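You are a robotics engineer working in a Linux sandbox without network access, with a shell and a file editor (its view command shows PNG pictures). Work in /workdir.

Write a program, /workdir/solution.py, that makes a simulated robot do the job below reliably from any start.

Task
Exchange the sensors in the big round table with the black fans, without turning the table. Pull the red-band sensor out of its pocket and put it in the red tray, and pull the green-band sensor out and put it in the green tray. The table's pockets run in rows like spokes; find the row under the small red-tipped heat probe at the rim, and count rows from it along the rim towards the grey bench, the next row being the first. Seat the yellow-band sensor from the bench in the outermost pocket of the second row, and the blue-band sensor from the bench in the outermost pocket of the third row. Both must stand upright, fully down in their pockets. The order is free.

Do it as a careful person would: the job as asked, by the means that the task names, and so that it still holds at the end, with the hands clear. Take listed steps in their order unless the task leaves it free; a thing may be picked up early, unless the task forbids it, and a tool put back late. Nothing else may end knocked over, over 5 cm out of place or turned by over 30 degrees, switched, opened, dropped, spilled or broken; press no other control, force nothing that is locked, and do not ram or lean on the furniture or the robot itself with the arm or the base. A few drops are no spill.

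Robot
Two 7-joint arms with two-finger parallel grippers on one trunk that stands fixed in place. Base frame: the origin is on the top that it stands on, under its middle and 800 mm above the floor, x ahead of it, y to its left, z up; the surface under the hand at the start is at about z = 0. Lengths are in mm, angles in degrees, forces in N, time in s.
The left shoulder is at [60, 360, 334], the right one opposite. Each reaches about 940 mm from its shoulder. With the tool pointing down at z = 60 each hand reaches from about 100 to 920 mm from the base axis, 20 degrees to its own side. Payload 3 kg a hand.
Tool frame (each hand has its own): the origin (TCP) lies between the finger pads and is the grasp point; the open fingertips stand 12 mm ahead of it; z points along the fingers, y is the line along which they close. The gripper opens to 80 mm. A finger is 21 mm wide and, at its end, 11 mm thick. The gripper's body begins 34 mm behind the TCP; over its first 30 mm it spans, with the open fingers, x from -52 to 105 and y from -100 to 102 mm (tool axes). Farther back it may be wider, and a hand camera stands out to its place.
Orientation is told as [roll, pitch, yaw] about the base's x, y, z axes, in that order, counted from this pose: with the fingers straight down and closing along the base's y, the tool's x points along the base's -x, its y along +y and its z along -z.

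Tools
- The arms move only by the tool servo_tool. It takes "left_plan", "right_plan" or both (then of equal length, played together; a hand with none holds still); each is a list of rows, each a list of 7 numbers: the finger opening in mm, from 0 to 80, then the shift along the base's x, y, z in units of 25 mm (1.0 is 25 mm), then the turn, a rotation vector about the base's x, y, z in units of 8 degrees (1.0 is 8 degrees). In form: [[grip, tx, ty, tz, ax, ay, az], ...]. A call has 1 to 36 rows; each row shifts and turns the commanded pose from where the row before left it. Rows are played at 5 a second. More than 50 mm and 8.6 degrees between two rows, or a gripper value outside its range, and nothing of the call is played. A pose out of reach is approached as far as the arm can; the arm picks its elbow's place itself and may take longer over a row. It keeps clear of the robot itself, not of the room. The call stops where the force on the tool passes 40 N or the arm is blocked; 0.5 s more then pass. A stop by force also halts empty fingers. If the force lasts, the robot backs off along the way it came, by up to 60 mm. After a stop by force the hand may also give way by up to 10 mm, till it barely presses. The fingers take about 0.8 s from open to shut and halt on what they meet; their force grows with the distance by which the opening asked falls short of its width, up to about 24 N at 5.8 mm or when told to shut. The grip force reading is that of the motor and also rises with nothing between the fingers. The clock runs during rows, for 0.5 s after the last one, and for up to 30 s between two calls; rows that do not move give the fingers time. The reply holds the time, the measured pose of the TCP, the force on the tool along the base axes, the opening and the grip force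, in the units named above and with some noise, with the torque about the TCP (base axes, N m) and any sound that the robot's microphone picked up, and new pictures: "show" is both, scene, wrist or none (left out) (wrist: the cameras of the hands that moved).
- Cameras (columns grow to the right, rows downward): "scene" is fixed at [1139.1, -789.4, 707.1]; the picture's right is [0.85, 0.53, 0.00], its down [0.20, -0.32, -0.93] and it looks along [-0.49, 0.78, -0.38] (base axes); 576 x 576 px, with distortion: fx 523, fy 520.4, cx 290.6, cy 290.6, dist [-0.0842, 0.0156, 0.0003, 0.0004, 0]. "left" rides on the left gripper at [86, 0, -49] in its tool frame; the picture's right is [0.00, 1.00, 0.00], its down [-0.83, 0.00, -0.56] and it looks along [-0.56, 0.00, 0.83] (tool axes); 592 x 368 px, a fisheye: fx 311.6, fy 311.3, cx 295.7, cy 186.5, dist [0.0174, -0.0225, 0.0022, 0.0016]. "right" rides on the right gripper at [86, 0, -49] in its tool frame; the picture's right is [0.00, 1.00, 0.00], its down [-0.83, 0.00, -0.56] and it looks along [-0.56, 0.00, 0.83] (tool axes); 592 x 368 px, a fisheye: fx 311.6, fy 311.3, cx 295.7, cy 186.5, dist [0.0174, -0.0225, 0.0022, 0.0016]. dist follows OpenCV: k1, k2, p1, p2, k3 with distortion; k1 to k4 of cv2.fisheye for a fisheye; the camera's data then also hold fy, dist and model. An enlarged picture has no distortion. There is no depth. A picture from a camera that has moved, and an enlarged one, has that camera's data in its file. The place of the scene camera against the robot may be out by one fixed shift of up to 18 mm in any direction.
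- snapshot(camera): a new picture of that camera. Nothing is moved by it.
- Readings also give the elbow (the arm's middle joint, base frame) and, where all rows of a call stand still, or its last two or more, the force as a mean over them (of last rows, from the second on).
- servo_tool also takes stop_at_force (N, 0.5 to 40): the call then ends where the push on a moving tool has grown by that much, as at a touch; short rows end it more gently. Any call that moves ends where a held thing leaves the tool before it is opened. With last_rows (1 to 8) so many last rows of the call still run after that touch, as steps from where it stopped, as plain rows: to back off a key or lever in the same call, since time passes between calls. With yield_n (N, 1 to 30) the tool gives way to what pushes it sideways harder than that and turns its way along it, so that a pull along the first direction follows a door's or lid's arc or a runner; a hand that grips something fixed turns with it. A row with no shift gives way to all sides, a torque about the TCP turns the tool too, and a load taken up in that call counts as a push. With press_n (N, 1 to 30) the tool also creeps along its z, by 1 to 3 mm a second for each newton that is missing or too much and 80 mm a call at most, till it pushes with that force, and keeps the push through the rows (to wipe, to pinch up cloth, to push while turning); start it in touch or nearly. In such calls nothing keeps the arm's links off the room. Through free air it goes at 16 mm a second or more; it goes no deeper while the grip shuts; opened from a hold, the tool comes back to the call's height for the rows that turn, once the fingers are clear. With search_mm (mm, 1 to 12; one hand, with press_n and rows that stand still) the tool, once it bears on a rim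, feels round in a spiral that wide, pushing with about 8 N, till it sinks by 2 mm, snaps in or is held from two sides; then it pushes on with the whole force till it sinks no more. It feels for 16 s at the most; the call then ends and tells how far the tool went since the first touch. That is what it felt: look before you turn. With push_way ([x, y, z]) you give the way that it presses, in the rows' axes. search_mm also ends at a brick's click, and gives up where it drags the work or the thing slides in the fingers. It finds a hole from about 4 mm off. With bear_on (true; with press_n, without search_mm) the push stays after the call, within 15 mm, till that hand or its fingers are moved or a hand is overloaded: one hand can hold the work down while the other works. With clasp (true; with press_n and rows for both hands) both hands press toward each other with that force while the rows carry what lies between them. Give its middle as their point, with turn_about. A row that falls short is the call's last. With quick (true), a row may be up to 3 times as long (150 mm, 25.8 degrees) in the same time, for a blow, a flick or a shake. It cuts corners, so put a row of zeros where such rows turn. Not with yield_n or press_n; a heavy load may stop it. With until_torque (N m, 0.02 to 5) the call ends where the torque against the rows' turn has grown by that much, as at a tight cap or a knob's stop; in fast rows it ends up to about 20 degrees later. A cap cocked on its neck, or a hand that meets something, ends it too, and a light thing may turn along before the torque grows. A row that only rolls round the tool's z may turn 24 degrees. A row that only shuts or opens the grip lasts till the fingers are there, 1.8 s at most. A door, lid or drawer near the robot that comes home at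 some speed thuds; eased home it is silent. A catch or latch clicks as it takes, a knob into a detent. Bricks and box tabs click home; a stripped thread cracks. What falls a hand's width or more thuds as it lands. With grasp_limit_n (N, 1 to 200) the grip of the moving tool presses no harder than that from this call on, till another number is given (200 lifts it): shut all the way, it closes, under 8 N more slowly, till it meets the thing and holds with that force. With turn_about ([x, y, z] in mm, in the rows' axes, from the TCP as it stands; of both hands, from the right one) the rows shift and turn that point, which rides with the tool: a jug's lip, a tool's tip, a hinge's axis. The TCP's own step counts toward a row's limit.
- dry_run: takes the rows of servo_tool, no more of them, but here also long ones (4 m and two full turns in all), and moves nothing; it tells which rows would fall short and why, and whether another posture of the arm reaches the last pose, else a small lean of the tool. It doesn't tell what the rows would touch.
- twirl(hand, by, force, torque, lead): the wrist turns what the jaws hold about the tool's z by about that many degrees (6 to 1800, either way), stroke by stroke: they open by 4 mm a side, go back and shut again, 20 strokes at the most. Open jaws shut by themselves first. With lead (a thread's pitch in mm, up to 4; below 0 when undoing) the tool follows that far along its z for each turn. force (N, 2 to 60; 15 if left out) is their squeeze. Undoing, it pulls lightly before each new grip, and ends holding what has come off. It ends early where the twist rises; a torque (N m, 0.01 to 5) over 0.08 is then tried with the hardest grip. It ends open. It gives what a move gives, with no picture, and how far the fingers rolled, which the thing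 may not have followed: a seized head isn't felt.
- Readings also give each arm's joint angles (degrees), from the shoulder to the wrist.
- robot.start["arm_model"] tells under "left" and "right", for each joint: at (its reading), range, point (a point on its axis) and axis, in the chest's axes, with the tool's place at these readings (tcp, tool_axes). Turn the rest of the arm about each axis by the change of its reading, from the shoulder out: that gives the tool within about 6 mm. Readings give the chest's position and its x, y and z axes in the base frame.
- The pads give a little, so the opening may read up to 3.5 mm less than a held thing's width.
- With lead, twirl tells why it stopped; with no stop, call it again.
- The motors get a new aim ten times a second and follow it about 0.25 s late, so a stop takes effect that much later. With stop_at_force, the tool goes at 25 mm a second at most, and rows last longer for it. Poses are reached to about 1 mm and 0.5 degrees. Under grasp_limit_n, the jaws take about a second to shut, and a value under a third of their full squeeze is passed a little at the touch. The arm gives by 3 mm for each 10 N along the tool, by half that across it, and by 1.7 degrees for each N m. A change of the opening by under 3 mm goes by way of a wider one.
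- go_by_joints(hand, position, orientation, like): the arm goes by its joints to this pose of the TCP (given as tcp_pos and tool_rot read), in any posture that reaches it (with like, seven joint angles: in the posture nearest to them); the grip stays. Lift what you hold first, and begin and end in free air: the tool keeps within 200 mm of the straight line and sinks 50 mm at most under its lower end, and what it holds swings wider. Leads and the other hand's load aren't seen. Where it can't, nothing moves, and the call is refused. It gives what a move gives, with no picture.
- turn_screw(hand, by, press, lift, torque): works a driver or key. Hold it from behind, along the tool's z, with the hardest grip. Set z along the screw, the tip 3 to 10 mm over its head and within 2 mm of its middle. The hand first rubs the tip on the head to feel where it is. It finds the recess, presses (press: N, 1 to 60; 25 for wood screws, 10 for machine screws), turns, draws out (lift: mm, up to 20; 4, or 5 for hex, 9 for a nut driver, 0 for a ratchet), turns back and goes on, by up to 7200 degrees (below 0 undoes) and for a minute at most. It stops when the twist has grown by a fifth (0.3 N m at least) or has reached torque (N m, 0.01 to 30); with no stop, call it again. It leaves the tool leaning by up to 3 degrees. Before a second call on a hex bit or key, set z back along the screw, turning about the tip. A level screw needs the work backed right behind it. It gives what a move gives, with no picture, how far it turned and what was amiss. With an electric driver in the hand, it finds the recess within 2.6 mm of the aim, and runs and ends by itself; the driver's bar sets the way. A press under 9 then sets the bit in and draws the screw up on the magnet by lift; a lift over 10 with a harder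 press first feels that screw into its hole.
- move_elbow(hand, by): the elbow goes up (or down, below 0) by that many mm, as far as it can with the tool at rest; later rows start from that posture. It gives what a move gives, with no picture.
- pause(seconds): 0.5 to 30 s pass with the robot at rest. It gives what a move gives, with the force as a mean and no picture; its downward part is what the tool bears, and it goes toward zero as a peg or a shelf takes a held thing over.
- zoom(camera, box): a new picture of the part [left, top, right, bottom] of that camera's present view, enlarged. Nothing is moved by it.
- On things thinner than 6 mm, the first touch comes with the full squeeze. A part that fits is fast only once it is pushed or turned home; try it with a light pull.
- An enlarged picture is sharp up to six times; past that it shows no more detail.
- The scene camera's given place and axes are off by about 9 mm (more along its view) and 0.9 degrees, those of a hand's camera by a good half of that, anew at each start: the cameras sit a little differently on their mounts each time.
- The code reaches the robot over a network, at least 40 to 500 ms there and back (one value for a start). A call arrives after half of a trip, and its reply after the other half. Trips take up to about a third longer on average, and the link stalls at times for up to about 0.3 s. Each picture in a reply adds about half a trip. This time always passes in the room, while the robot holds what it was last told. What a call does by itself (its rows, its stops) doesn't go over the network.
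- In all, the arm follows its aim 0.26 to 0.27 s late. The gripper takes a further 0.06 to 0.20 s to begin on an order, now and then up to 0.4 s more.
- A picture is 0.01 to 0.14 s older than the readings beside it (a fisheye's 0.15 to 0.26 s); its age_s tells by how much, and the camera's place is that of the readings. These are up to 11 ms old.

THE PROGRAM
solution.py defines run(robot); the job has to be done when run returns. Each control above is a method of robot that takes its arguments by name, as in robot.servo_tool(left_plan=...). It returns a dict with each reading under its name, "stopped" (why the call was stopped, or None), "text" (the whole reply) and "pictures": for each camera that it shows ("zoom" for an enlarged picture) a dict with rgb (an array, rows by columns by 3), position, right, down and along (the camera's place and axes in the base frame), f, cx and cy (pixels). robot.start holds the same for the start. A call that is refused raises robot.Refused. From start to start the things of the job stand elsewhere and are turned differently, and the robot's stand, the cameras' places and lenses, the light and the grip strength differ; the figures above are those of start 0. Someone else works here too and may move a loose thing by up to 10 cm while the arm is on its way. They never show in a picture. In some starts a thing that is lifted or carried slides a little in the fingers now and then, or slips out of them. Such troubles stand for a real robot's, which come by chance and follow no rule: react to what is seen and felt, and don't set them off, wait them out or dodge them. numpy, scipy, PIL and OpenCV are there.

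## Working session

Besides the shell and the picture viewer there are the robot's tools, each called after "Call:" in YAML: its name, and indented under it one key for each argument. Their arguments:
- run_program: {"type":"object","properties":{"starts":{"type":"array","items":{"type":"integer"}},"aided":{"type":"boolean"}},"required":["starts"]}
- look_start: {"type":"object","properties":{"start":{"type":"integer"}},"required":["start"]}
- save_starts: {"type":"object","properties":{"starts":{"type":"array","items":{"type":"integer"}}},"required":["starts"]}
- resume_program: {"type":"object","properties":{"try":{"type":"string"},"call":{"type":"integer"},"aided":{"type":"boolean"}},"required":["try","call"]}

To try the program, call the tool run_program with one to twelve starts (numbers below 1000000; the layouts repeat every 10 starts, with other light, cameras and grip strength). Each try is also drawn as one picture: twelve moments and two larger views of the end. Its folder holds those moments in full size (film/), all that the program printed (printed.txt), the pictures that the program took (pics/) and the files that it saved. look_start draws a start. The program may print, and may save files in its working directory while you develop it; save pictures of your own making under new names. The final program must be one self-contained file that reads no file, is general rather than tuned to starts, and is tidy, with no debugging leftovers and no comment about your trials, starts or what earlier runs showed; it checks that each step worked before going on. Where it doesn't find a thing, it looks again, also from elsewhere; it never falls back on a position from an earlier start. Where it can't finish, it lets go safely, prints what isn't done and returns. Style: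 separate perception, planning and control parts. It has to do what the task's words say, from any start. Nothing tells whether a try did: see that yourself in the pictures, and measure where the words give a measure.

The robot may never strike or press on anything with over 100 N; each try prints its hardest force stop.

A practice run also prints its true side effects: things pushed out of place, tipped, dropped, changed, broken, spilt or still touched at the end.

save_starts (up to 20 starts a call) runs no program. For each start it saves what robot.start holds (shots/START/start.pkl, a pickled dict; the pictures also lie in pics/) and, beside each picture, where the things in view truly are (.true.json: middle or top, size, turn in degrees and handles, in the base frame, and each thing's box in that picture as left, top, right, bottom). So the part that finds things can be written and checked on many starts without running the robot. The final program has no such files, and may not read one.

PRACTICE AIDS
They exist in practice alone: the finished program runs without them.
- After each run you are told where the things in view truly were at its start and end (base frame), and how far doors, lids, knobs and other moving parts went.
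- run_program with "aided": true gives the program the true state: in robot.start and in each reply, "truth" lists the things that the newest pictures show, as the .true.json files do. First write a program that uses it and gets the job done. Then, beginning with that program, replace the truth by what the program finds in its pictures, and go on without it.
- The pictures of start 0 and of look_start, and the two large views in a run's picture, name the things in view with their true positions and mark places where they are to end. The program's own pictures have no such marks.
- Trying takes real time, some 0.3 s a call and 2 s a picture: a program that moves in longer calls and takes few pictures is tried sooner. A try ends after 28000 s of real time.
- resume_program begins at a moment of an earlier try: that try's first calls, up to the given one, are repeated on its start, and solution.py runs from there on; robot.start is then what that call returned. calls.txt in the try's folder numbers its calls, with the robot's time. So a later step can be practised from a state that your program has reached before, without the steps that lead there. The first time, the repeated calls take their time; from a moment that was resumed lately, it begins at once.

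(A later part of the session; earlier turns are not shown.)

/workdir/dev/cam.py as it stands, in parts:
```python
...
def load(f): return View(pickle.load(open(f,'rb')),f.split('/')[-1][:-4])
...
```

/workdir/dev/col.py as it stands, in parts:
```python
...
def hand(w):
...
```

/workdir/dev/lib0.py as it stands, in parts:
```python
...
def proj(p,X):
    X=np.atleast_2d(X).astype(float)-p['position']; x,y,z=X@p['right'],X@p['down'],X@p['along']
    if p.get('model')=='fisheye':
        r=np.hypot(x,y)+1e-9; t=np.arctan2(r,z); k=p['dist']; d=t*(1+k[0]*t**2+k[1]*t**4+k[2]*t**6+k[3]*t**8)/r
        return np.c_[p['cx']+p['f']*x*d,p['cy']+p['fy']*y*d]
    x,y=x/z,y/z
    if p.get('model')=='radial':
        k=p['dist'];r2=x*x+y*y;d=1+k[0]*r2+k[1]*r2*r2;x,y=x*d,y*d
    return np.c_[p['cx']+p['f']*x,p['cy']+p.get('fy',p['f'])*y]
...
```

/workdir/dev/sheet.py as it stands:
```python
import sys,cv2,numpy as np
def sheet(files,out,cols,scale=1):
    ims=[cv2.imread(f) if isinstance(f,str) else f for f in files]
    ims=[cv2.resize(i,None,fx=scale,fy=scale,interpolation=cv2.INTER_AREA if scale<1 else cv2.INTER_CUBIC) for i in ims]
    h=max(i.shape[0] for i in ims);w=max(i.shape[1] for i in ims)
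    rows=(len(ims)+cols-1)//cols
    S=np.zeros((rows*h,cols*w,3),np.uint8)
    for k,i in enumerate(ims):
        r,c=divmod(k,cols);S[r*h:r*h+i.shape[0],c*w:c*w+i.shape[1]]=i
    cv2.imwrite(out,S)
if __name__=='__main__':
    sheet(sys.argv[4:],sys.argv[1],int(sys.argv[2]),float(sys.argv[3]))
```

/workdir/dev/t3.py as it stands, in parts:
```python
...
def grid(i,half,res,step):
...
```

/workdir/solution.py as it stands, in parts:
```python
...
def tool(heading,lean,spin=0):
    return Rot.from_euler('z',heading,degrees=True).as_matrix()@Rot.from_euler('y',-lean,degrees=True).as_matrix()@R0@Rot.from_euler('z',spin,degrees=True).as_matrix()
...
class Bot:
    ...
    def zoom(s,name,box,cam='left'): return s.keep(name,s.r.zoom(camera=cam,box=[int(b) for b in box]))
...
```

View /workdir/dev/a.png

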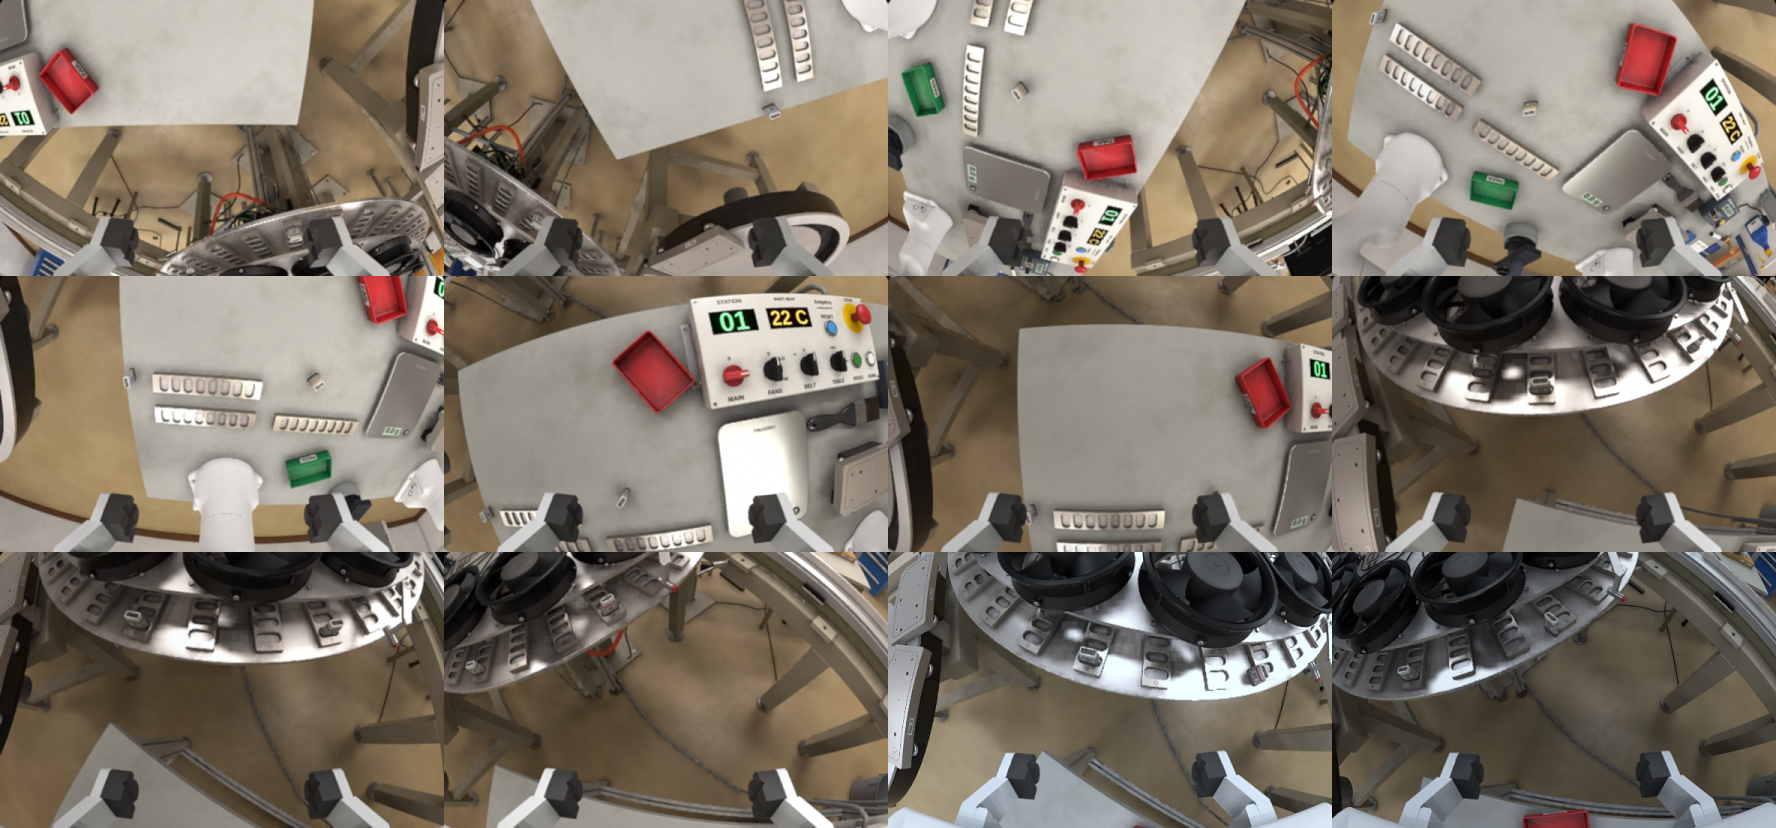

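```bash
mkdir -p /workdir/src; cd /workdir; cat > src/00_head.py <<'E'
"""Exchange the sensors in the round table.

The left arm does the work with its own camera; the right arm is parked.
Parts: geometry, perception, planning, control, and the job itself.
Lengths are in mm, angles in degrees, all in the robot's base frame.
"""
import itertools
from dataclasses import dataclass

import cv2
import numpy as np
from scipy import ndimage
from scipy.optimize import least_squares
from scipy.spatial.transform import Rotation

# A sensor. Its frame: origin under its foot, x along its wide side, z up.
SENSOR_HALF = np.array([14.0, 5.5])
SENSOR_HEIGHT = 36.0
MOUTH_HALF = (8.97, 3.27)       # opening of the white connector on top
SHELL_HALF = (10.5, 4.8)        # outside of that connector
BAND_HEIGHT = 26.3

# The round table.
TABLE_Z, TABLE_RADIUS = 120.0, 531.5
BAR_HEIGHT, BAR_HALF_WIDTH, BAR_END = 12.0, 18.6, 518.0
ROW_PITCH, OUTER_POCKET, POCKET_PITCH = 10.0, 500.0, 22.2
POCKET_HALF = (16.6, 8.15)      # at the top of the chamfer
POCKET_DEPTH = 8.0
PROBE_RADIUS, PROBE_HEIGHT = 551.0, 31.5

# A tray.
TRAY_HALF, TRAY_HEIGHT = np.array([55.0, 40.0]), 30.0

UP = np.array([0.0, 0.0, 1.0])
TOOL_DOWN = np.diag([-1.0, 1.0, -1.0])


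class Trouble(Exception):
    """A step has not worked."""


# =============================================================== geometry

def unit(angle):
    """Level direction(s) at an angle from the x axis."""
    a = np.radians(angle)
    return np.stack([np.cos(a), np.sin(a), np.zeros_like(a)], -1)


def bearing(vector):
    return np.degrees(np.arctan2(vector[..., 1], vector[..., 0]))


def wrap(angle, period=360.0):
    return (angle + period / 2) % period - period / 2


def normalized(vectors):
    return vectors / (np.linalg.norm(vectors, axis=-1, keepdims=True) + 1e-12)


def turn(rotvec):
    return Rotation.from_rotvec(rotvec, degrees=True).as_matrix()


def rotvec_of(matrix):
    return Rotation.from_matrix(matrix).as_rotvec(degrees=True)


def tool_axes(heading, lean=0.0, spin=0.0):
    """Fingers leaning towards a heading; spin 180 puts the camera on top."""
    return turn(heading * UP) @ turn([0, -lean, 0]) @ TOOL_DOWN @ turn(spin * UP)


@dataclass
class Pose:
    p: np.ndarray
    R: np.ndarray

    @staticmethod
    def upright(point, yaw):
        return Pose(np.array(point, float), turn(yaw * UP))

    def __matmul__(self, other):
        return Pose(self.place(other.p), self.R @ other.R)

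    def place(self, points):
        return np.asarray(points, float) @ self.R.T + self.p

    def inverse(self):
        return Pose(-self.R.T @ self.p, self.R.T)

    def shifted(self, shift):
        return Pose(self.p + shift, self.R)

    def nudged(self, change):
        """Shifted and turned in its own axes by six numbers."""
        return self @ Pose(np.asarray(change[:3], float), turn(change[3:6]))

    def gap_to(self, other):
        return other.p - self.p, rotvec_of(other.R @ self.R.T)

    @property
    def yaw(self):
        return float(bearing(self.R[:, 0]))

    @property
    def tilt(self):
        return float(np.degrees(np.arccos(np.clip(self.R[2, 2], -1, 1))))


def box_points(low, high, spacing=7.0):
    """Points on the surface of a box."""
    axes = [np.linspace(a, b, int(np.ceil((b - a) / spacing)) + 1) for a, b in zip(low, high)]
    points = np.stack(np.meshgrid(*axes), -1).reshape(-1, 3)
    return points[(np.isclose(points, low) | np.isclose(points, high)).any(1)]


def finger_points(opening):
    """Outline of both fingers in the tool frame."""
    y = opening / 2
    one = np.vstack([box_points([-10, y, -6], [10, y + 14, 12], 5),
                     box_points([-11, y + 5, -20], [11, y + 22, -6]),
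                     box_points([-11, y + 5, -34], [11, y + 27, -20])])
    return np.vstack([one, one * [1, -1, 1]])

E
cat > src/10_camera.py <<'E'

# ============================================================= perception

class HandCamera:
    """How the camera really sits, against where its pictures say that it is."""

    def __init__(self):
        self.error = np.zeros(6)

    def calibrate(self, views):
        """Find the error under which the rays to features shared by views meet."""
        sift = cv2.SIFT_create(nfeatures=900, contrastThreshold=0.015, enable_precise_upscale=True)
        features = []
        for view in views:
            grey = cv2.cvtColor(view.rgb, cv2.COLOR_RGB2GRAY)
            spots, looks = sift.detectAndCompute(grey, view.free.astype(np.uint8))
            if len(spots) > 10:
                features.append((view, view.rays(np.array([s.pt for s in spots])), looks))
        pairs = []
        for (a, rays_a, looks_a), (b, rays_b, looks_b) in itertools.combinations(features, 2):
            matches = [(m.queryIdx, m.trainIdx) for m, n in cv2.BFMatcher().knnMatch(looks_a, looks_b, k=2)
                       if m.distance < 0.8 * n.distance]
            if len(matches) > 8 and np.linalg.norm(a.told.p - b.told.p) > 40:
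                i, j = np.array(matches).T
                pairs.append((a.told, rays_a[i], b.told, rays_b[j]))

        def misses(error):
            out = []
            for told_a, rays_a, told_b, rays_b in pairs:
                a, b = told_a.nudged(error), told_b.nudged(error)
                ra, rb = rays_a @ a.R.T, rays_b @ b.R.T
                na, nb = np.cross(b.p - a.p, ra), np.cross(b.p - a.p, rb)
                out.append(views[0].f[0] * (na * rb).sum(1) / np.sqrt((na ** 2 + nb ** 2).sum(1)))
            return np.concatenate(out)

        if not pairs:
            raise Trouble("the views share too little to calibrate the camera")
        prior = np.repeat([1 / 15, 1 / 1.5], 3)
        for gate in (12.0, 3.0, 1.2):
            keep = np.abs(misses(self.error)) < gate
            self.error = least_squares(lambda e: np.r_[misses(e)[keep], e * prior], self.error,
                                       loss="cauchy", f_scale=gate / 4).x
        return int(keep.sum())


class View:
    """One picture of the hand camera, wide or enlarged."""

    def __init__(self, picture, camera, hand, opening):
        self.rgb = np.ascontiguousarray(picture["rgb"])
        self.grey = cv2.GaussianBlur(self.rgb.astype(np.float32).mean(2), (0, 0), 0.7)
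        self.size = np.array(self.rgb.shape[1::-1])
        self.camera, self.hand = camera, hand
        axes = np.array([picture["right"], picture["down"], picture["along"]], float).T
        self.told = Pose(np.array(picture["position"], float), Rotation.from_matrix(axes).as_matrix())
        self.f = np.array([picture["f"], picture.get("fy", picture["f"])])
        self.centre = np.array([picture["cx"], picture["cy"]])
        self.fisheye = np.array(picture["dist"]) if picture.get("model") == "fisheye" else None
        self.free = self._not_hidden(opening)

    def _not_hidden(self, opening):
        """Mask of what the fingers do not cover."""
        hidden = np.zeros(self.grey.shape, np.uint8)
        for finger in np.split(finger_points(opening), 2):
            outline = cv2.convexHull(np.clip(self.project(self.hand.place(finger)), -2e4, 2e4).astype(np.int32))
            cv2.fillConvexPoly(hidden, outline, 1)
        if self.fisheye is not None:
            hidden = cv2.dilate(hidden, np.ones((19, 19), np.uint8))
        return hidden == 0

    @property
    def pose(self):
        return self.told.nudged(self.camera.error)

    def _bend(self, angle):
        return 1 + np.polyval(np.r_[self.fisheye[::-1], 0], angle ** 2)

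    def project(self, points):
        local = self.pose.inverse().place(points)
        if self.fisheye is None:
            scale = 1 / np.maximum(local[..., 2], 1e-3)
        else:
            off = np.hypot(local[..., 0], local[..., 1]) + 1e-9
            angle = np.minimum(np.arctan2(off, local[..., 2]), 1.4)
            scale = angle * self._bend(angle) / off
        return local[..., :2] * scale[..., None] * self.f + self.centre

    def rays(self, pixels):
        """Directions of pixels in the camera's own axes."""
        flat = (np.asarray(pixels, float) - self.centre) / self.f
        if self.fisheye is not None:
            angle = bent = np.linalg.norm(flat, axis=-1, keepdims=True) + 1e-9
            for _ in range(6):
                angle = bent / self._bend(angle)
            flat = flat * np.tan(angle) / bent
        return normalized(np.concatenate([flat, np.ones_like(flat[..., :1])], -1))

    def on_level(self, pixels, z):
        pose = self.pose
        rays = self.rays(pixels) @ pose.R.T
        return pose.p + rays * ((z - pose.p[2]) / rays[..., 2:])

    def sees(self, points, margin=2):
        return self._usable(self.project(points), margin)

    def _usable(self, pixels, margin=2):
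        inside = ((pixels >= margin) & (pixels <= self.size - 1 - margin)).all(-1)
        at = np.clip(pixels, 0, self.size - 1).astype(int)
        return inside & self.free[at[..., 1], at[..., 0]]

    def sample(self, image, points):
        """Values of an image of this view at points in space, and which of them are seen."""
        pixels = self.project(points)
        flat = pixels.reshape(-1, 2).T[::-1]
        layers = [ndimage.map_coordinates(layer, flat, output=np.float32, order=1, mode="nearest")
                  for layer in np.moveaxis(np.atleast_3d(image), 2, 0)]
        return np.stack(layers, -1).reshape(pixels.shape[:-1] + image.shape[2:]), self._usable(pixels)


class Grid:
    """A level raster for looking at things from straight above: rows along y, columns along x."""

    def __init__(self, low, high, step):
        self.low, self.step = np.array(low[:2], float), step
        self.xy = np.stack(np.meshgrid(np.arange(low[0], high[0], step), np.arange(low[1], high[1], step)), -1)

    @staticmethod
    def around(point, half, step):
        return Grid(np.asarray(point[:2]) - half, np.asarray(point[:2]) + half + step / 2, step)

    def at(self, z):
        return np.dstack([self.xy, np.full(self.xy.shape[:2], float(z))])

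    def cells(self, points):
        """Row and column coordinates of points."""
        return ((points[..., :2] - self.low) / self.step).T[::-1]

E
cat > dev/off.py <<'E'
import sys,json,glob,time,pickle
sys.path.insert(0,'/workdir/dev')
exec(compile(''.join(open(f).read() for f in sorted(glob.glob('/workdir/src/*.py'))),'all','exec'))
from sheet import sheet
CAM_IN_TOOL=Pose(np.array([86.,0,-49]),Rotation.from_matrix(np.array([[0,1,0],[-.827,0,-.562],[-.562,0,.827]]).T).as_matrix())
def loadpic(f,cam,opening=80):
    p=json.load(open(f[:-4]+'.json'));p['rgb']=cv2.imread(f)[:,:,::-1]
    t=Pose(np.array(p['position']),Rotation.from_matrix(np.array([p['right'],p['down'],p['along']]).T).as_matrix())
    v=View(p,cam,t@CAM_IN_TOOL.inverse(),opening);v.name=f.split('/')[-1][:-4];return v
def truth(start):
    T={}
    for c in('scene','left','right'):
        for t in json.load(open(f'/workdir/shots/{start%10}/pics/000_{c}.true.json'))['things']: T.setdefault(t['name'],t)
    return T
np.set_printoptions(suppress=True,precision=2,linewidth=160)
def survey(run):
    cam=HandCamera();V=[loadpic(f,cam) for f in sorted(glob.glob(f'/workdir/runs/{run}/pics/*_left.png'))[1:]]
    return cam,V
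E
cat > dev/t7.py <<'E'
exec(open('dev/off.py').read())
for run in ['003_start0']+[f'005_start{s}' for s in(10,3,7,19,14,16)]:
    cam,V=survey(run);t=time.time();n=cam.calibrate(V);print(run,n,cam.error,round(time.time()-t,1))
    for sub in (V[::2],V[1::2]):
        cam.error=np.zeros(6);n=cam.calibrate(sub);print('      ',n,cam.error)
E
python3 dev/t7.py
```

```text
003_start0 167 [ 1.26 -1.95  1.89 -0.34 -0.34 -0.17] 1.0
       18 [-1.37 -1.2  -1.51 -0.06  0.12 -0.14]
       18 [-13.39   1.27 -28.64  -4.51  -2.44   1.79]
005_start10 517 [-3.97  0.19  9.22  0.5   0.03 -0.56] 2.0
       101 [-3.07 -1.64  8.31  0.18 -0.01 -0.65]
       108 [ -3.77 -12.59   9.04  -0.51   0.31   0.1 ]
005_start3 638 [-1.    3.04 -7.96 -0.03  0.46  0.09] 2.0
       169 [ -0.64   3.43 -10.82  -0.11   0.39   0.14]
       104 [ 1.18 -0.04 -7.37 -0.18  0.41  0.02]
005_start7 686 [ 1.26 -3.48  0.25 -0.19 -0.19  0.04] 1.8
       172 [ 1.18 -3.86 -0.26 -0.24 -0.21  0.07]
       121 [  0.74 -10.98  -0.37  -0.72   0.08   0.38]
005_start19 459 [ -1.24   1.56 -14.48  -0.19  -0.27   0.25] 2.2
       100 [ -3.88   2.76 -10.99   0.44  -0.11   0.17]
       90 [-16.31   6.23  -7.35   0.95   1.49   0.42]
005_start14 526 [ 5.24  3.45  5.55 -0.46 -0.21  0.1 ] 1.9
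       143 [ 5.01  4.77  0.48 -0.57 -0.27  0.2 ]
       91 [-8.95 -3.16  9.83 -0.36  1.34  2.06]
005_start16 413 [-4.88 -0.54 -1.57 -0.02 -0.32  0.11] 1.9
       99 [-3.69 -2.01 -5.49 -0.45 -0.53  0.28]
       92 [-18.93  -0.97   5.3    0.2    1.31  -0.1 ]
```

```bash
cd /workdir; python3 - <<'E'
s=open('src/10_camera.py').read()
a=s.index('    def calibrate(self, views):');b=s.index('class View:')
s=s[:a].rstrip()+'\n\n\n'+s[b:]
open('src/10_camera.py','w').write(s)
E
cat > src/12_sensor.py <<'E'

def rounded_box_distance(xy, half, radius):
    """Signed distance from the outline of a rounded rectangle."""
    d = np.abs(xy) - np.asarray(half) + radius
    return np.linalg.norm(np.maximum(d, 0), axis=-1) + np.minimum(d.max(-1), 0) - radius


def peaks(score, least, spacing, count):
    """The best local maxima of a raster, as (row, column)."""
    rows, columns = np.nonzero((score == ndimage.maximum_filter(score, spacing)) & (score > least))
    order = np.argsort(-score[rows, columns])[:count]
    return list(zip(rows[order], columns[order]))


def spot_connectors(view, grid, foot_z, least=0.5, count=4):
    """Where a sensor may stand on a level: a white ring round a dark opening. Gives (score, pose)."""
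    points = grid.at(foot_z + SENSOR_HEIGHT)
    image, seen = view.sample(view.grey, points)
    if seen.sum() < 400:
        return []
    half = int(round(14 / grid.step))
    xy = Grid.around((0, 0), half * grid.step, grid.step).at(0)
    yaws = np.arange(0, 180, 6 if grid.step < 0.6 else 12)
    soft = max(grid.step, 0.4)
    scores = []
    for yaw in yaws:
        d = rounded_box_distance((xy @ turn(yaw * UP))[..., :2], SHELL_HALF, 2.0)
        area = (d < 1.5).astype(np.float32)
        look = np.clip((d + 1.5) / soft + 0.5, 0, 1) - 0.5 * np.clip(d / soft + 0.5, 0, 1)
        look = ((look - np.average(look, weights=area)) * area).astype(np.float32)
        mean = cv2.filter2D(image, -1, area / area.sum())
        spread = cv2.filter2D(image ** 2, -1, area / area.sum()) - mean ** 2
        match = cv2.filter2D(image, -1, look / np.sqrt((look ** 2).sum() * area.sum()))
        scores.append(match / np.sqrt(np.maximum(spread, 0) + (0.04 * mean) ** 2 + 1))
    score = np.max(scores, 0) * ndimage.minimum_filter(seen, half)
    return [(float(score[at]), Pose.upright(points[at] - SENSOR_HEIGHT * UP, yaws[np.array(scores)[:, at[0], at[1]].argmax()]))
            for at in peaks(score, least, 2 * half, count)]

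E
cat > dev/t8.py <<'E'
exec(open('dev/off.py').read())
for s in(10,3,7,19,14,16):
    cam,V=survey(f'005_start{s}');T=truth(s);S={n[0]:np.array(t['centre']) for n,t in T.items() if 'band' in n}
    print('start',s);t=time.time()
    for k,v in enumerate(V):
        z,g=(0,Grid((40,-150),(720,680),0.9)) if k<7 else (124,Grid((700,100),(1050,700),0.8))
        c=spot_connectors(v,g,z,0.3,6);o=''
        for sc,p in c:
            n=[n for n,x in S.items() if np.linalg.norm(x[:2]-p.p[:2])<22];o+=f' {sc:.2f}'+(n[0].upper() if n else ' ')
        print('  ',k,'vis',''.join(n for n,x in S.items() if v.sees(x+[0,0,18]) and (x[2]>100)==(k>=7)).ljust(2),o)
    print(time.time()-t)
E
python3 dev/t8.py
```

```text
start 10
   0 vis     0.64  0.60  0.58  0.58  0.57  0.56 
   1 vis     0.60  0.59  0.56  0.55  0.55  0.55 
   2 vis yb  0.77Y 0.77B 0.60  0.59  0.59  0.58 
   3 vis yb  0.77B 0.74Y 0.67  0.60  0.59  0.59 
   4 vis yb  0.76Y 0.75B 0.60  0.59  0.59  0.59 
   5 vis yb  0.77B 0.75Y 0.65  0.64  0.62  0.61 
   6 vis     0.61  0.56  0.55  0.54  0.54  0.54 
   7 vis rg  0.77G 0.61  0.60  0.60R 0.60  0.59 
   8 vis rg  0.79G 0.73R 0.65  0.64  0.63  0.62 
   9 vis rg  0.65G 0.65R 0.63  0.61  0.61  0.59 
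59.42113971710205
start 3
   0 vis b   0.79B 0.66  0.64  0.63  0.62  0.58 
   1 vis yb  0.76B 0.73Y 0.60  0.57  0.57  0.57 
   2 vis     0.67  0.65  0.63  0.63  0.62  0.59 
   3 vis     0.68  0.67  0.66  0.65  0.64  0.62 
   4 vis y   0.76Y 0.68  0.63  0.61  0.59  0.57 
   5 vis yb  0.74B 0.67  0.67Y 0.67  0.65  0.65 
   6 vis b   0.74B 0.67  0.62  0.61  0.60  0.59 
   7 vis rg  0.65  0.63G 0.63R 0.62  0.62  0.61 
   8 vis rg  0.72R 0.69G 0.65  0.63  0.59  0.55 
   9 vis rg  0.61  0.58  0.58  0.57  0.56  0.56 
59.937506437301636
start 7
   0 vis     0.65  0.61  0.59  0.58  0.57  0.57 
   1 vis b   0.70B 0.60  0.60  0.59  0.57  0.57 
   2 vis y   0.74Y 0.67  0.63  0.62  0.61  0.60 
   3 vis yb  0.74Y 0.69B 0.67  0.65  0.64  0.64 
   4 vis yb  0.71Y 0.68B 0.59  0.59  0.58B 0.58 
   5 vis yb  0.72Y 0.67  0.65  0.65  0.65  0.64 
   6 vis     0.66  0.62  0.61  0.61  0.60  0.59 
   7 vis rg  0.70G 0.64  0.62  0.60  0.60R 0.59 
   8 vis rg  0.74G 0.68R 0.65  0.62  0.62  0.61 
   9 vis rg  0.58  0.58  0.57  0.57  0.57  0.57 
58.05089569091797
start 19
   0 vis     0.64  0.59  0.58  0.58  0.57  0.57 
   1 vis     0.58  0.57  0.55  0.53  0.52  0.52 
   2 vis yb  0.73Y 0.68B 0.62  0.61  0.61  0.60 
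   3 vis yb  0.75Y 0.68  0.65B 0.63  0.61  0.60 
   4 vis yb  0.78Y 0.76B 0.59  0.58  0.58  0.58Y
   5 vis y   0.70  0.67  0.67  0.65  0.62Y 0.62 
   6 vis yb  0.71Y 0.70B 0.62  0.59  0.58  0.57 
   7 vis rg  0.66G 0.64  0.64  0.61  0.61G 0.60R
   8 vis rg  0.64R 0.62  0.60  0.60  0.59  0.59 
   9 vis rg  0.62  0.60  0.60  0.59  0.59  0.59 
60.761412382125854
start 14
   0 vis y   0.64Y 0.60  0.60  0.59  0.58  0.55 
   1 vis     0.57  0.54  0.53  0.53  0.53  0.52 
   2 vis yb  0.77B 0.69Y 0.62  0.59  0.59  0.58 
   3 vis b   0.76B 0.67  0.61  0.59  0.58  0.58 
   4 vis b   0.77B 0.58  0.57  0.57  0.57  0.57 
   5 vis yb  0.76Y 0.73B 0.66  0.63  0.63Y 0.61 
   6 vis yb  0.74B 0.73Y 0.60Y 0.57  0.56  0.55 
   7 vis rg  0.69G 0.62  0.61  0.60R 0.59  0.58 
   8 vis rg  0.72R 0.70G 0.63  0.62  0.61  0.61 
   9 vis rg  0.61  0.59  0.58  0.58  0.58  0.57 
63.85512399673462
start 16
   0 vis yb  0.78B 0.76Y 0.65  0.63  0.57  0.57 
   1 vis     0.61  0.57  0.56  0.54  0.54  0.54 
   2 vis yb  0.74B 0.73Y 0.63  0.60  0.60  0.59 
   3 vis y   0.72Y 0.67  0.60  0.57  0.57  0.56 
   4 vis y   0.82Y 0.59  0.59  0.59  0.59  0.57 
   5 vis yb  0.79Y 0.79B 0.64  0.62  0.61  0.60 
   6 vis yb  0.79B 0.77Y 0.62  0.62  0.61B 0.60 
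   7 vis rg  0.73G 0.67R 0.65  0.60  0.59  0.57 
   8 vis rg  0.77G 0.76R 0.65  0.61  0.60  0.59 
   9 vis rg  0.73G 0.70R 0.66  0.65  0.63R 0.60 
67.43124127388
```

```bash
cd /workdir; python3 - <<'E'
s=open('src/12_sensor.py').read()
a=s.index('def spot_connectors')
s=s[:a]+'''def spot_connectors(view, grid, foot_z, least, count):
    """Where a sensor may stand on a level: a white ring round a dark opening. Gives (score, pose)."""
    points = grid.at(foot_z + SENSOR_HEIGHT)
    image, seen = view.sample(view.rgb.min(2).astype(np.float32), points)
    if seen.sum() < 400:
        return []
    x, y, width, height = cv2.boundingRect(seen.astype(np.uint8))
    crop = np.s_[y:y + height, x:x + width]
    points, seen, image = points[crop], seen[crop], np.log(image[crop] + 10)
    image = cv2.GaussianBlur(image, (0, 0), 0.3 / grid.step)

    def shifted(layer, shift):
        move = np.c_[np.eye(2), -shift[:2] / grid.step]
        return cv2.warpAffine(layer, move, (width, height), borderMode=cv2.BORDER_REPLICATE)

    yaws = np.arange(0, 180, 5 if grid.step < 0.6 else 10)
    best, best_yaw = np.full(image.shape, -9.0, np.float32), np.zeros(image.shape)
    for yaw in yaws:
        inner, outer, walls = [], [], []
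        for along, across, length, wall in ((yaw, yaw + 90, 7.0, 4.05), (yaw + 90, yaw, 2.0, 9.75)):
            strip = sum(shifted(image, t * unit(along)) for t in np.linspace(-length, length, 5)) / 5
            for side in (unit(across), -unit(across)):
                walls.append(shifted(strip, wall * side))
                inner.append(walls[-1] - shifted(strip, (wall - 2.7) * side))
                outer.append(walls[-1] - shifted(strip, (wall + 2.5) * side))
        uneven = np.max(walls, 0) - np.min(walls, 0)
        score = np.minimum(np.min(inner, 0), 0.6) + np.minimum(np.mean(outer, 0), 0.2) - 0.5 * uneven
        best_yaw[score > best] = yaw
        best = np.maximum(best, score)
    spacing = int(24 / grid.step)
    best[~ndimage.minimum_filter(seen, spacing // 2)] = -9
    return [(float(best[at]), Pose.upright(points[at] - SENSOR_HEIGHT * UP, best_yaw[at]))
            for at in peaks(best, least, spacing, count)]

'''
open('src/12_sensor.py','w').write(s)
E
sed -i 's/0.3,6)/0.0,5)/' dev/t8.py; python3 dev/t8.py | cut -c1-50 | paste - - - - | column -t -s$'\t' | cut -c1-210
```

```text
bash: column: command not found
```

```bash
cd /workdir; python3 dev/t8.py | cut -c4-44 | paste - - - -
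```

```text
rt 10	0 vis     0.17  0.16  0.15  0.15  0.15 	1 vis     0.20  0.19  0.18  0.18  0.18 	2 vis yb  0.59Y 0.42B 0.20  0.20  0.19 
3 vis yb  0.47B 0.36Y 0.19  0.18  0.18 	4 vis yb  0.44B 0.41Y 0.19  0.18  0.18 	5 vis yb  0.54Y 0.48B 0.31  0.30  0.23 	6 vis     0.18  0.16  0.14  0.14  0.13 
7 vis rg  0.76G 0.20  0.20  0.19  0.19 	8 vis rg  0.75G 0.36R 0.22  0.21  0.20 	9 vis rg  0.51G 0.51R 0.19  0.17  0.17 	835444450378418
rt 3	0 vis b   0.59B 0.19  0.19  0.19  0.18 	1 vis yb  0.53B 0.49Y 0.23  0.20  0.19 	2 vis     0.20  0.19  0.18  0.18  0.18 
3 vis     0.20  0.20  0.19  0.19  0.19 	4 vis y   0.49Y 0.20  0.20  0.20  0.17 	5 vis yb  0.49  0.49B 0.37Y 0.31  0.31 	6 vis b   0.56B 0.23  0.20  0.20  0.19 
7 vis rg  0.59G 0.31R 0.22  0.18  0.18 	8 vis rg  0.77R 0.67G 0.22  0.20  0.19 	9 vis rg  0.40R 0.37G 0.19  0.18  0.18 	24618697166443
rt 7	0 vis     0.28  0.14  0.13  0.13  0.10 	1 vis b   0.30B 0.18  0.16  0.16  0.15 	2 vis y   0.36Y 0.25  0.18  0.18  0.18 
3 vis yb  0.44B 0.36Y 0.19  0.16  0.16 	4 vis yb  0.33B 0.32Y 0.18  0.17  0.16 	5 vis yb  0.45Y 0.20B 0.20  0.20  0.19 	6 vis     0.17  0.17  0.16  0.16  0.16 
7 vis rg  0.76G 0.19R 0.18  0.18R 0.17 	8 vis rg  0.78G 0.67R 0.27  0.18  0.18 	9 vis rg  0.48R 0.27G 0.17  0.17  0.15 	465293884277344
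rt 19	0 vis     0.20  0.19  0.19  0.18  0.18 	1 vis     0.18  0.18  0.17  0.17  0.17 	2 vis yb  0.59B 0.47Y 0.24  0.20  0.20 
3 vis yb  0.73Y 0.43B 0.21  0.20  0.20 	4 vis yb  0.62Y 0.61B 0.21  0.20  0.20 	5 vis y   0.52  0.51Y 0.33  0.23  0.22B	6 vis yb  0.46Y 0.43B 0.20  0.20  0.19 
7 vis rg  0.63G 0.55R 0.38  0.26  0.26 	8 vis rg  0.52G 0.47R 0.26  0.25  0.25 	9 vis rg  0.61R 0.39G 0.39  0.26  0.24 	62506127357483
rt 14	0 vis y   0.22Y 0.16  0.14  0.14  0.12 	1 vis     0.18  0.15  0.11  0.10  0.10 	2 vis yb  0.42B 0.38Y 0.17  0.16  0.15 
3 vis b   0.40B 0.17  0.14  0.13  0.11 	4 vis b   0.42B 0.16  0.14  0.14  0.12 	5 vis yb  0.42B 0.41Y 0.21  0.20  0.17 	6 vis yb  0.41Y 0.35B 0.18  0.16  0.15 
7 vis rg  0.69G 0.18  0.17  0.17  0.17 	8 vis rg  0.72G 0.40R 0.24  0.19  0.17 	9 vis rg  0.46G 0.40R 0.18  0.18  0.18 	764540910720825
rt 16	0 vis yb  0.61Y 0.57B 0.27  0.21  0.20 	1 vis     0.20  0.20  0.20  0.18  0.18 	2 vis yb  0.55Y 0.45B 0.25  0.25  0.23 
3 vis y   0.72Y 0.20  0.20  0.20  0.19 	4 vis y   0.76Y 0.23  0.22  0.22  0.21 	5 vis yb  0.77Y 0.76B 0.25  0.20  0.20 	6 vis yb  0.74Y 0.70B 0.24  0.22  0.20 
7 vis rg  0.54R 0.51G 0.24  0.21  0.21 	8 vis rg  0.62R 0.61G 0.26  0.26  0.22 	9 vis rg  0.75G 0.64R 0.25  0.23  0.22 	46043825149536
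```

```bash
cd /workdir; cat >> src/12_sensor.py <<'E'

class Mouth:
    """The inner edge of a sensor's white connector, as traced in one view."""

    def __init__(self, view, pose, reach):
        points, normals = [], []
        for side in (1, -1):
            points += [(t, side * MOUTH_HALF[1], SENSOR_HEIGHT) for t in np.linspace(-7, 7, 10)]
            points += [(side * MOUTH_HALF[0], t, SENSOR_HEIGHT) for t in np.linspace(-1.8, 1.8, 5)]
            normals += [(0, side, 0)] * 10 + [(side, 0, 0)] * 5
        points, normals = np.array(points), np.array(normals, float)
        along = np.cross(normals, UP)
        step = 0.05
        offsets = np.arange(-reach, reach + step / 2, step)
        probes = (points[:, None, None] + offsets[:, None, None] * normals[:, None, None]
                  + np.linspace(-0.5, 0.5, 5)[:, None] * along[:, None, None])
        grey, seen = view.sample(view.grey, pose.place(probes))
        rise = ndimage.gaussian_filter1d(grey.mean(2), 2.0, axis=1, order=1)
        at = rise.argmax(1)
        good = seen.all((1, 2)) & (at > 0) & (at < len(offsets) - 1) & (rise.max(1) > 0.8)
        rows, at = np.nonzero(good)[0], at[good]
        before, top, after = rise[rows, at - 1], rise[rows, at], rise[rows, at + 1]
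        found = offsets[at] + step * 0.5 * (before - after) / (before - 2 * top + after - 1e-9)
        edge = points[good] + found[:, None] * normals[good]
        self.view, self.points, self.count = view, points[good], len(points)
        self.pixels = view.project(pose.place(edge))
        tangent = view.project(pose.place(edge + 0.1 * along[good])) - self.pixels
        mm_per_pixel = np.linalg.norm(pose.place(SENSOR_HEIGHT * UP) - view.pose.p) / view.f[0]
        self.across = normalized(tangent[:, ::-1] * [-1, 1]) * mm_per_pixel

    def misses(self, pose):
        """How far, in mm across the line of sight, the edges lie from those of a pose."""
        return ((self.view.project(pose.place(self.points)) - self.pixels) * self.across).sum(1)

    def agreement(self, pose, tolerance=0.15):
        return (np.abs(self.misses(pose)) < tolerance).sum() / self.count


def fit_mouth(view, pose, slack):
    """Refine a sensor's pose; slack is how far each of its six numbers may well be out."""
    slack = np.asarray(slack, float)
    change, mouth = np.zeros(6), None
    top = Pose(SENSOR_HEIGHT * UP, np.eye(3))

    def moved(c):
        return (pose @ top).nudged(c * slack) @ top.inverse()

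    for reach in (1.0, 0.6, 0.45):
        mouth = Mouth(view, moved(change), reach)
        if len(mouth.points) < 12:
            return pose, mouth, 0.0
        change = least_squares(lambda c: np.r_[mouth.misses(moved(c)) / 0.06, c], change, loss="soft_l1").x
    return moved(change), mouth, mouth.agreement(moved(change))


BAND_RGB = {"red": (170, 35, 45), "green": (35, 115, 50), "yellow": (205, 160, 35), "blue": (40, 105, 175)}


def tint(rgb, colour):
    """How strongly pixels show a colour (0 for grey and for other colours)."""
    logs = np.log(np.asarray(rgb, np.float32) + 12)
    chroma = logs - logs.mean(-1, keepdims=True)
    wanted = np.log(np.array(BAND_RGB[colour]) + 12.0)
    along = chroma @ normalized(wanted - wanted.mean())
    return np.where(along > 0.88 * np.linalg.norm(chroma, axis=-1), along, 0)


def band_colour(view, pose):
    """The colour of the band of a sensor at a pose, or None."""
    angles = np.arange(0, 360, 7.5)
    outward = unit(angles) * [0.5, 1, 0]
    ring = outward / (np.abs(outward[:, :2] / [11.0, 5.1]) ** 6).sum(1, keepdims=True) ** (1 / 6)
    eye = pose.inverse().place(view.pose.p)
    facing = np.argsort(-normalized((ring / [11.0, 5.1, 1]) ** 5 / [11.0, 5.1, 1]) @ eye)[:20]
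    heights = BAND_HEIGHT + np.linspace(-2.5, 2.5, 11)
    rgb, _ = view.sample(view.rgb, pose.place(ring[facing, None] + heights[:, None] * UP))
    white, _ = view.sample(view.rgb, pose.place(ring * [0.88, 0.8, 1] + SENSOR_HEIGHT * UP))
    white = np.median(white, 0)
    strength = {colour: np.percentile(tint(rgb * white.mean() / white, colour).max(1), 60) for colour in BAND_RGB}
    colour = max(strength, key=strength.get)
    return colour if strength[colour] > 0.2 else None


@dataclass
class Sighting:
    colour: str
    pose: Pose
    mouth: Mouth


def standing_sensor(view, guess, half=16.0):
    """The sensor that stands near a guessed place in an enlarged view, or None."""
    for _, pose in spot_connectors(view, Grid.around(guess, half + 12, 0.35), guess[2], 0.2, 2):
        pose, mouth, agreement = fit_mouth(view, pose, [6, 6, 8, 0, 0, 10])
        if agreement > 0.7:
            return Sighting(band_colour(view, pose), pose, mouth)
    return None


def adjust(groups, camera=None):
    """Poses of standing sensors from their sightings; with a camera, its error is found too."""
    def first(group):
        return Pose.upright(np.median([s.pose.p for s in group], 0), group[0].pose.yaw)

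    def facing(pose, sighting):
        flipped = abs(wrap(pose.yaw - sighting.pose.yaw)) > 90
        return pose.nudged([0, 0, 0, 0, 0, 180 * flipped])

    starts = [first(group) for group in groups]
    slack = np.repeat([8.0, 0.8], 3)

    def poses(x):
        return [pose.nudged([*c[:3], 0, 0, c[3]]) for pose, c in zip(starts, x[6:].reshape(-1, 4))]

    def misses(x):
        if camera:
            camera.error = x[:6] * slack
        edges = [s.mouth.misses(facing(pose, s)) / 0.15 for pose, group in zip(poses(x), groups) for s in group]
        return np.concatenate(edges + [x[:6], x[6:] / 20])

    x = np.r_[camera.error / slack if camera else np.zeros(6), np.zeros(4 * len(groups))]
    for scale in (20.0, 1.0):
        result = least_squares(misses, x, loss="soft_l1", f_scale=scale)
        x = result.x
    scatter = 0.15 * np.median(np.abs(misses(x)))
    doubt = np.sqrt(np.diag(np.linalg.inv(result.jac.T @ result.jac))[:6]) * slack
    return poses(x), scatter, doubt

E
cat > src/20_arm.py <<'E'

# =============================================================== planning

class Arm:
    """Kinematics of one arm."""

    LEVER = 200.0  # mm that weigh as much as a radian

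    def __init__(self, start, side):
        model = start["arm_model"][side]
        chest = Pose(np.array(start["chest position"]), np.array(start["chest axes"]).T)
        self.at, self.limits = np.array(model["at"]), np.array(model["range"])
        self.points = chest.place(model["point"])
        self.axes = normalized(np.array(model["axis"]) @ chest.R.T)
        self.tool = chest @ Pose(np.array(model["tcp"]), Rotation.from_matrix(np.array(model["tool_axes"]).T).as_matrix())
        self.shoulder = self.points[0]

    def chain(self, joints):
        """The tool's pose, and a point and the axis of each joint."""
        turns = Rotation.from_rotvec(self.axes * (joints - self.at)[:, None], degrees=True).as_matrix()
        R, p, points, axes = np.eye(3), np.zeros(3), [], []
        for point, axis, own in zip(self.points, self.axes, turns):
            points.append(R @ point + p)
            axes.append(R @ axis)
            p, R = p + R @ (point - own @ point), R @ own
        return Pose(p, R) @ self.tool, np.array(points), np.array(axes)

    def pose(self, joints):
        return self.chain(joints)[0]

    def slack(self, joints):
        """Degrees to the nearest joint limit."""
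        return min((joints - self.limits[:, 0]).min(), (self.limits[:, 1] - joints).min())

    def solve(self, goal, joints, elbow_up=False, rounds=40):
        """Joints near the given ones that reach a pose, or None."""
        joints = np.array(joints, float)
        for _ in range(rounds):
            pose, points, axes = self.chain(joints)
            shift, twist = pose.gap_to(goal)
            miss = np.r_[shift, self.LEVER * np.radians(twist)]
            jacobian = np.vstack([np.cross(axes, pose.p - points).T, self.LEVER * axes.T])
            if elbow_up:
                miss = np.r_[miss, -self.LEVER * np.radians(joints[2])]
                jacobian = np.vstack([jacobian, self.LEVER * np.eye(7)[2]])
            if np.linalg.norm(miss) < 0.2:
                return joints
            step = np.degrees(jacobian.T @ np.linalg.solve(jacobian @ jacobian.T + 16 * np.eye(len(miss)), miss))
            joints += step * min(1, 25 / np.abs(step).max())
        return None

    def posture(self, goal, slack=8.0):
        """An elbow-up posture for a pose, well inside the joints' ranges, or None."""
        out = goal.p - self.shoulder
        seed = np.array([bearing(out) * self.axes[0, 2], 30, 0, 110, 0, 55, 0], float)
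        for wrist in (0, -70, 70):
            seed[4], seed[6] = wrist, 0
            seed[6] = bearing(self.pose(seed).R.T @ goal.R[:, 0]) * np.sign(self.axes[6] @ self.tool.R[:, 2])
            joints = self.solve(goal, seed, elbow_up=True)
            if joints is not None:
                middle = self.limits.mean(1)
                joints = middle + wrap(joints - middle)
                if self.slack(joints) > slack and joints[3] > 30:
                    return joints
        return None

    def follow(self, joints, goal):
        """The joints along a straight move to a pose, or None if the arm can't make it."""
        start = self.pose(joints)
        shift, twist = start.gap_to(goal)
        count = int(max(np.linalg.norm(shift) / 12, np.linalg.norm(twist) / 6)) + 1
        way = []
        for t in np.arange(1, count + 1) / count:
            joints = self.solve(Pose(start.p + t * shift, turn(t * twist) @ start.R), joints, rounds=15)
            if joints is None or self.slack(joints) < 3 or joints[3] < 30:
                return None
            way.append(joints)
        return way

E
cat > src/30_control.py <<'E'

# ================================================================ control

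class Hand:
    """One arm with its gripper and camera."""

    def __init__(self, robot, side):
        self.robot, self.side = robot, side
        self.reading = robot.start
        self.arm = Arm(robot.start, side)
        self.camera = HandCamera()
        self.grip = 80.0
        self.wide = None

    def _read(self, name):
        return np.array(self.reading[f"{self.side}_{name}"], float)

    @property
    def pose(self):
        return Pose(self._read("tcp_pos"), Rotation.from_euler("xyz", self._read("tool_rot"), degrees=True).as_matrix() @ TOOL_DOWN)

    @property
    def joints(self):
        return self._read("joint angles")

    @property
    def opening(self):
        return float(self._read("gripper_width"))

    @property
    def force(self):
        return self._read("force")

    def _play(self, steps, **options):
        """Play (shift, twist) steps; tells whether they ran to their end."""
        rows = [[float(self.grip), *map(float, np.asarray(shift) / 25), *map(float, np.asarray(twist) / 8)]
                for shift, twist in steps]
        self.wide = None
        for first in range(0, len(rows), 36):
            self.reading = self.robot.servo_tool(**{f"{self.side}_plan": rows[first:first + 36]}, **options)
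            if self.reading["stopped"]:
                return False
        return True

    def rest(self, rows=2):
        self._play([(np.zeros(3), np.zeros(3))] * rows)

    def line(self, goal, step=25.0, touch=None):
        """Move straight to a pose, or till a touch of so many newtons; tells whether it got there."""
        shift, twist = self.pose.gap_to(goal)
        count = int(max(np.linalg.norm(shift) / step, np.linalg.norm(twist) / 6)) + 1
        steps = [(shift / count, twist / count)] * count + [(np.zeros(3), np.zeros(3))]
        return self._play(steps, **({"stop_at_force": touch} if touch else {}))

    def settle(self, goal, tolerance=0.35):
        """Work off what is left of the way to a pose."""
        for _ in range(4):
            shift, twist = self.pose.gap_to(goal)
            if np.linalg.norm(shift) < tolerance and np.linalg.norm(twist) < 1.5 * tolerance:
                break
            if not self.line(goal, touch=5.0):
                return False
        return True

    def swing(self, joints):
        """Go to a posture by the joints."""
        goal = self.arm.pose(joints)
        angles = Rotation.from_matrix(goal.R @ TOOL_DOWN).as_euler("xyz", degrees=True)
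        self.wide = None
        self.reading = self.robot.go_by_joints(hand=self.side, position=goal.p.tolist(), orientation=angles.tolist(),
                                               like=joints.tolist())
        return not self.reading["stopped"]

    def set_grip(self, opening):
        self.grip = opening
        self.rest(3)

    def look(self):
        """The wide view from where the hand is."""
        if self.wide is None:
            self.wide = self._view(self.robot.snapshot(camera=self.side), self.side)
        return self.wide

    def look_at(self, point, radius):
        """An enlarged view of what lies within a radius of a point; None if that is out of sight."""
        wide = self.look()
        if not wide.sees(point, 12):
            return None
        half = np.clip(1.15 * radius * wide.f[0] / np.linalg.norm(point - wide.pose.p), 42, 150)
        middle = np.clip(wide.project(point), half, wide.size - half)
        box = np.r_[middle - half, middle + half].round().astype(int).tolist()
        return self._view(self.robot.zoom(camera=self.side, box=box), "zoom")

    def _view(self, reply, name):
        return View(reply["pictures"][name], self.camera, self.pose, self.opening)

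E
cat > dev/e5.py <<'E'
def run(robot):
    import pickle
    np.set_printoptions(suppress=True,precision=2,linewidth=160)
    other=Hand(robot,'right'); other.line(Pose(np.array([400.,-420,380]),tool_axes(0)),40)
    h=Hand(robot,'left')
    V=[((480,400,330),(60,0,0),0),((480,380,330),(-10,-10,0),0),((480,330,330),(-70,0,0),0),((450,250,330),(-140,0,0),0),((430,420,330),(-175,0,0),0),
       ((420,130,300),(-20,30,180),0),((450,420,300),(10,30,180),0),((740,520,310),(20,50,180),124),((780,380,300),(35,45,180),124),((800,240,300),(20,50,180),124),((800,330,290),(25,15,0),124)]
    S=[];out=open('log.txt','w')
    for p,o,z in V:
        q=h.arm.posture(Pose(np.array(p,float),tool_axes(*o)));t=h.reading['t'];q0=h.joints
        try: h.swing(q)
        except robot.Refused as e: print('refused',e,file=out);continue
        print(p,o,q.round(),h.joints-q,'dt',round(h.reading['t']-t,1),'dq',abs(q-q0).max().round(),h.pose.p-p,h.reading['stopped'],file=out)
        h.rest(1)
        v=h.look();c=v.on_level(v.centre,z+36)
        for sc,pose in spot_connectors(v,Grid.around(c,380,1.0),z,0.27,3):
            zv=h.look_at(pose.p+30*UP,35)
            s=zv and standing_sensor(zv,pose.p)
            print('    ',round(sc,2),pose.p,s and (s.colour,s.pose.p,round(s.pose.yaw,1),s.mouth.agreement(s.pose)),file=out)
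            if s and s.colour:S.append(s)
    G=[[s for s in S if s.colour==c] for c in BAND_RGB];G=[g for g in G if g]
    P,sc,doubt=adjust(G,h.camera)
    print(h.camera.error,sc,doubt,file=out)
    for g,p in zip(G,P):print(g[0].colour,len(g),p.p,round(p.yaw,1),file=out)
    np.save('err.npy',h.camera.error)
    g=h.pose.shifted([0,0,10]);h.line(g)
    for k in range(4):
        print('settle',h.pose.gap_to(g),file=out);h.line(g,touch=5)
E
cat src/*.py dev/e5.py > solution.py; python3 -c "import solution"
```

```text
(no output)
```

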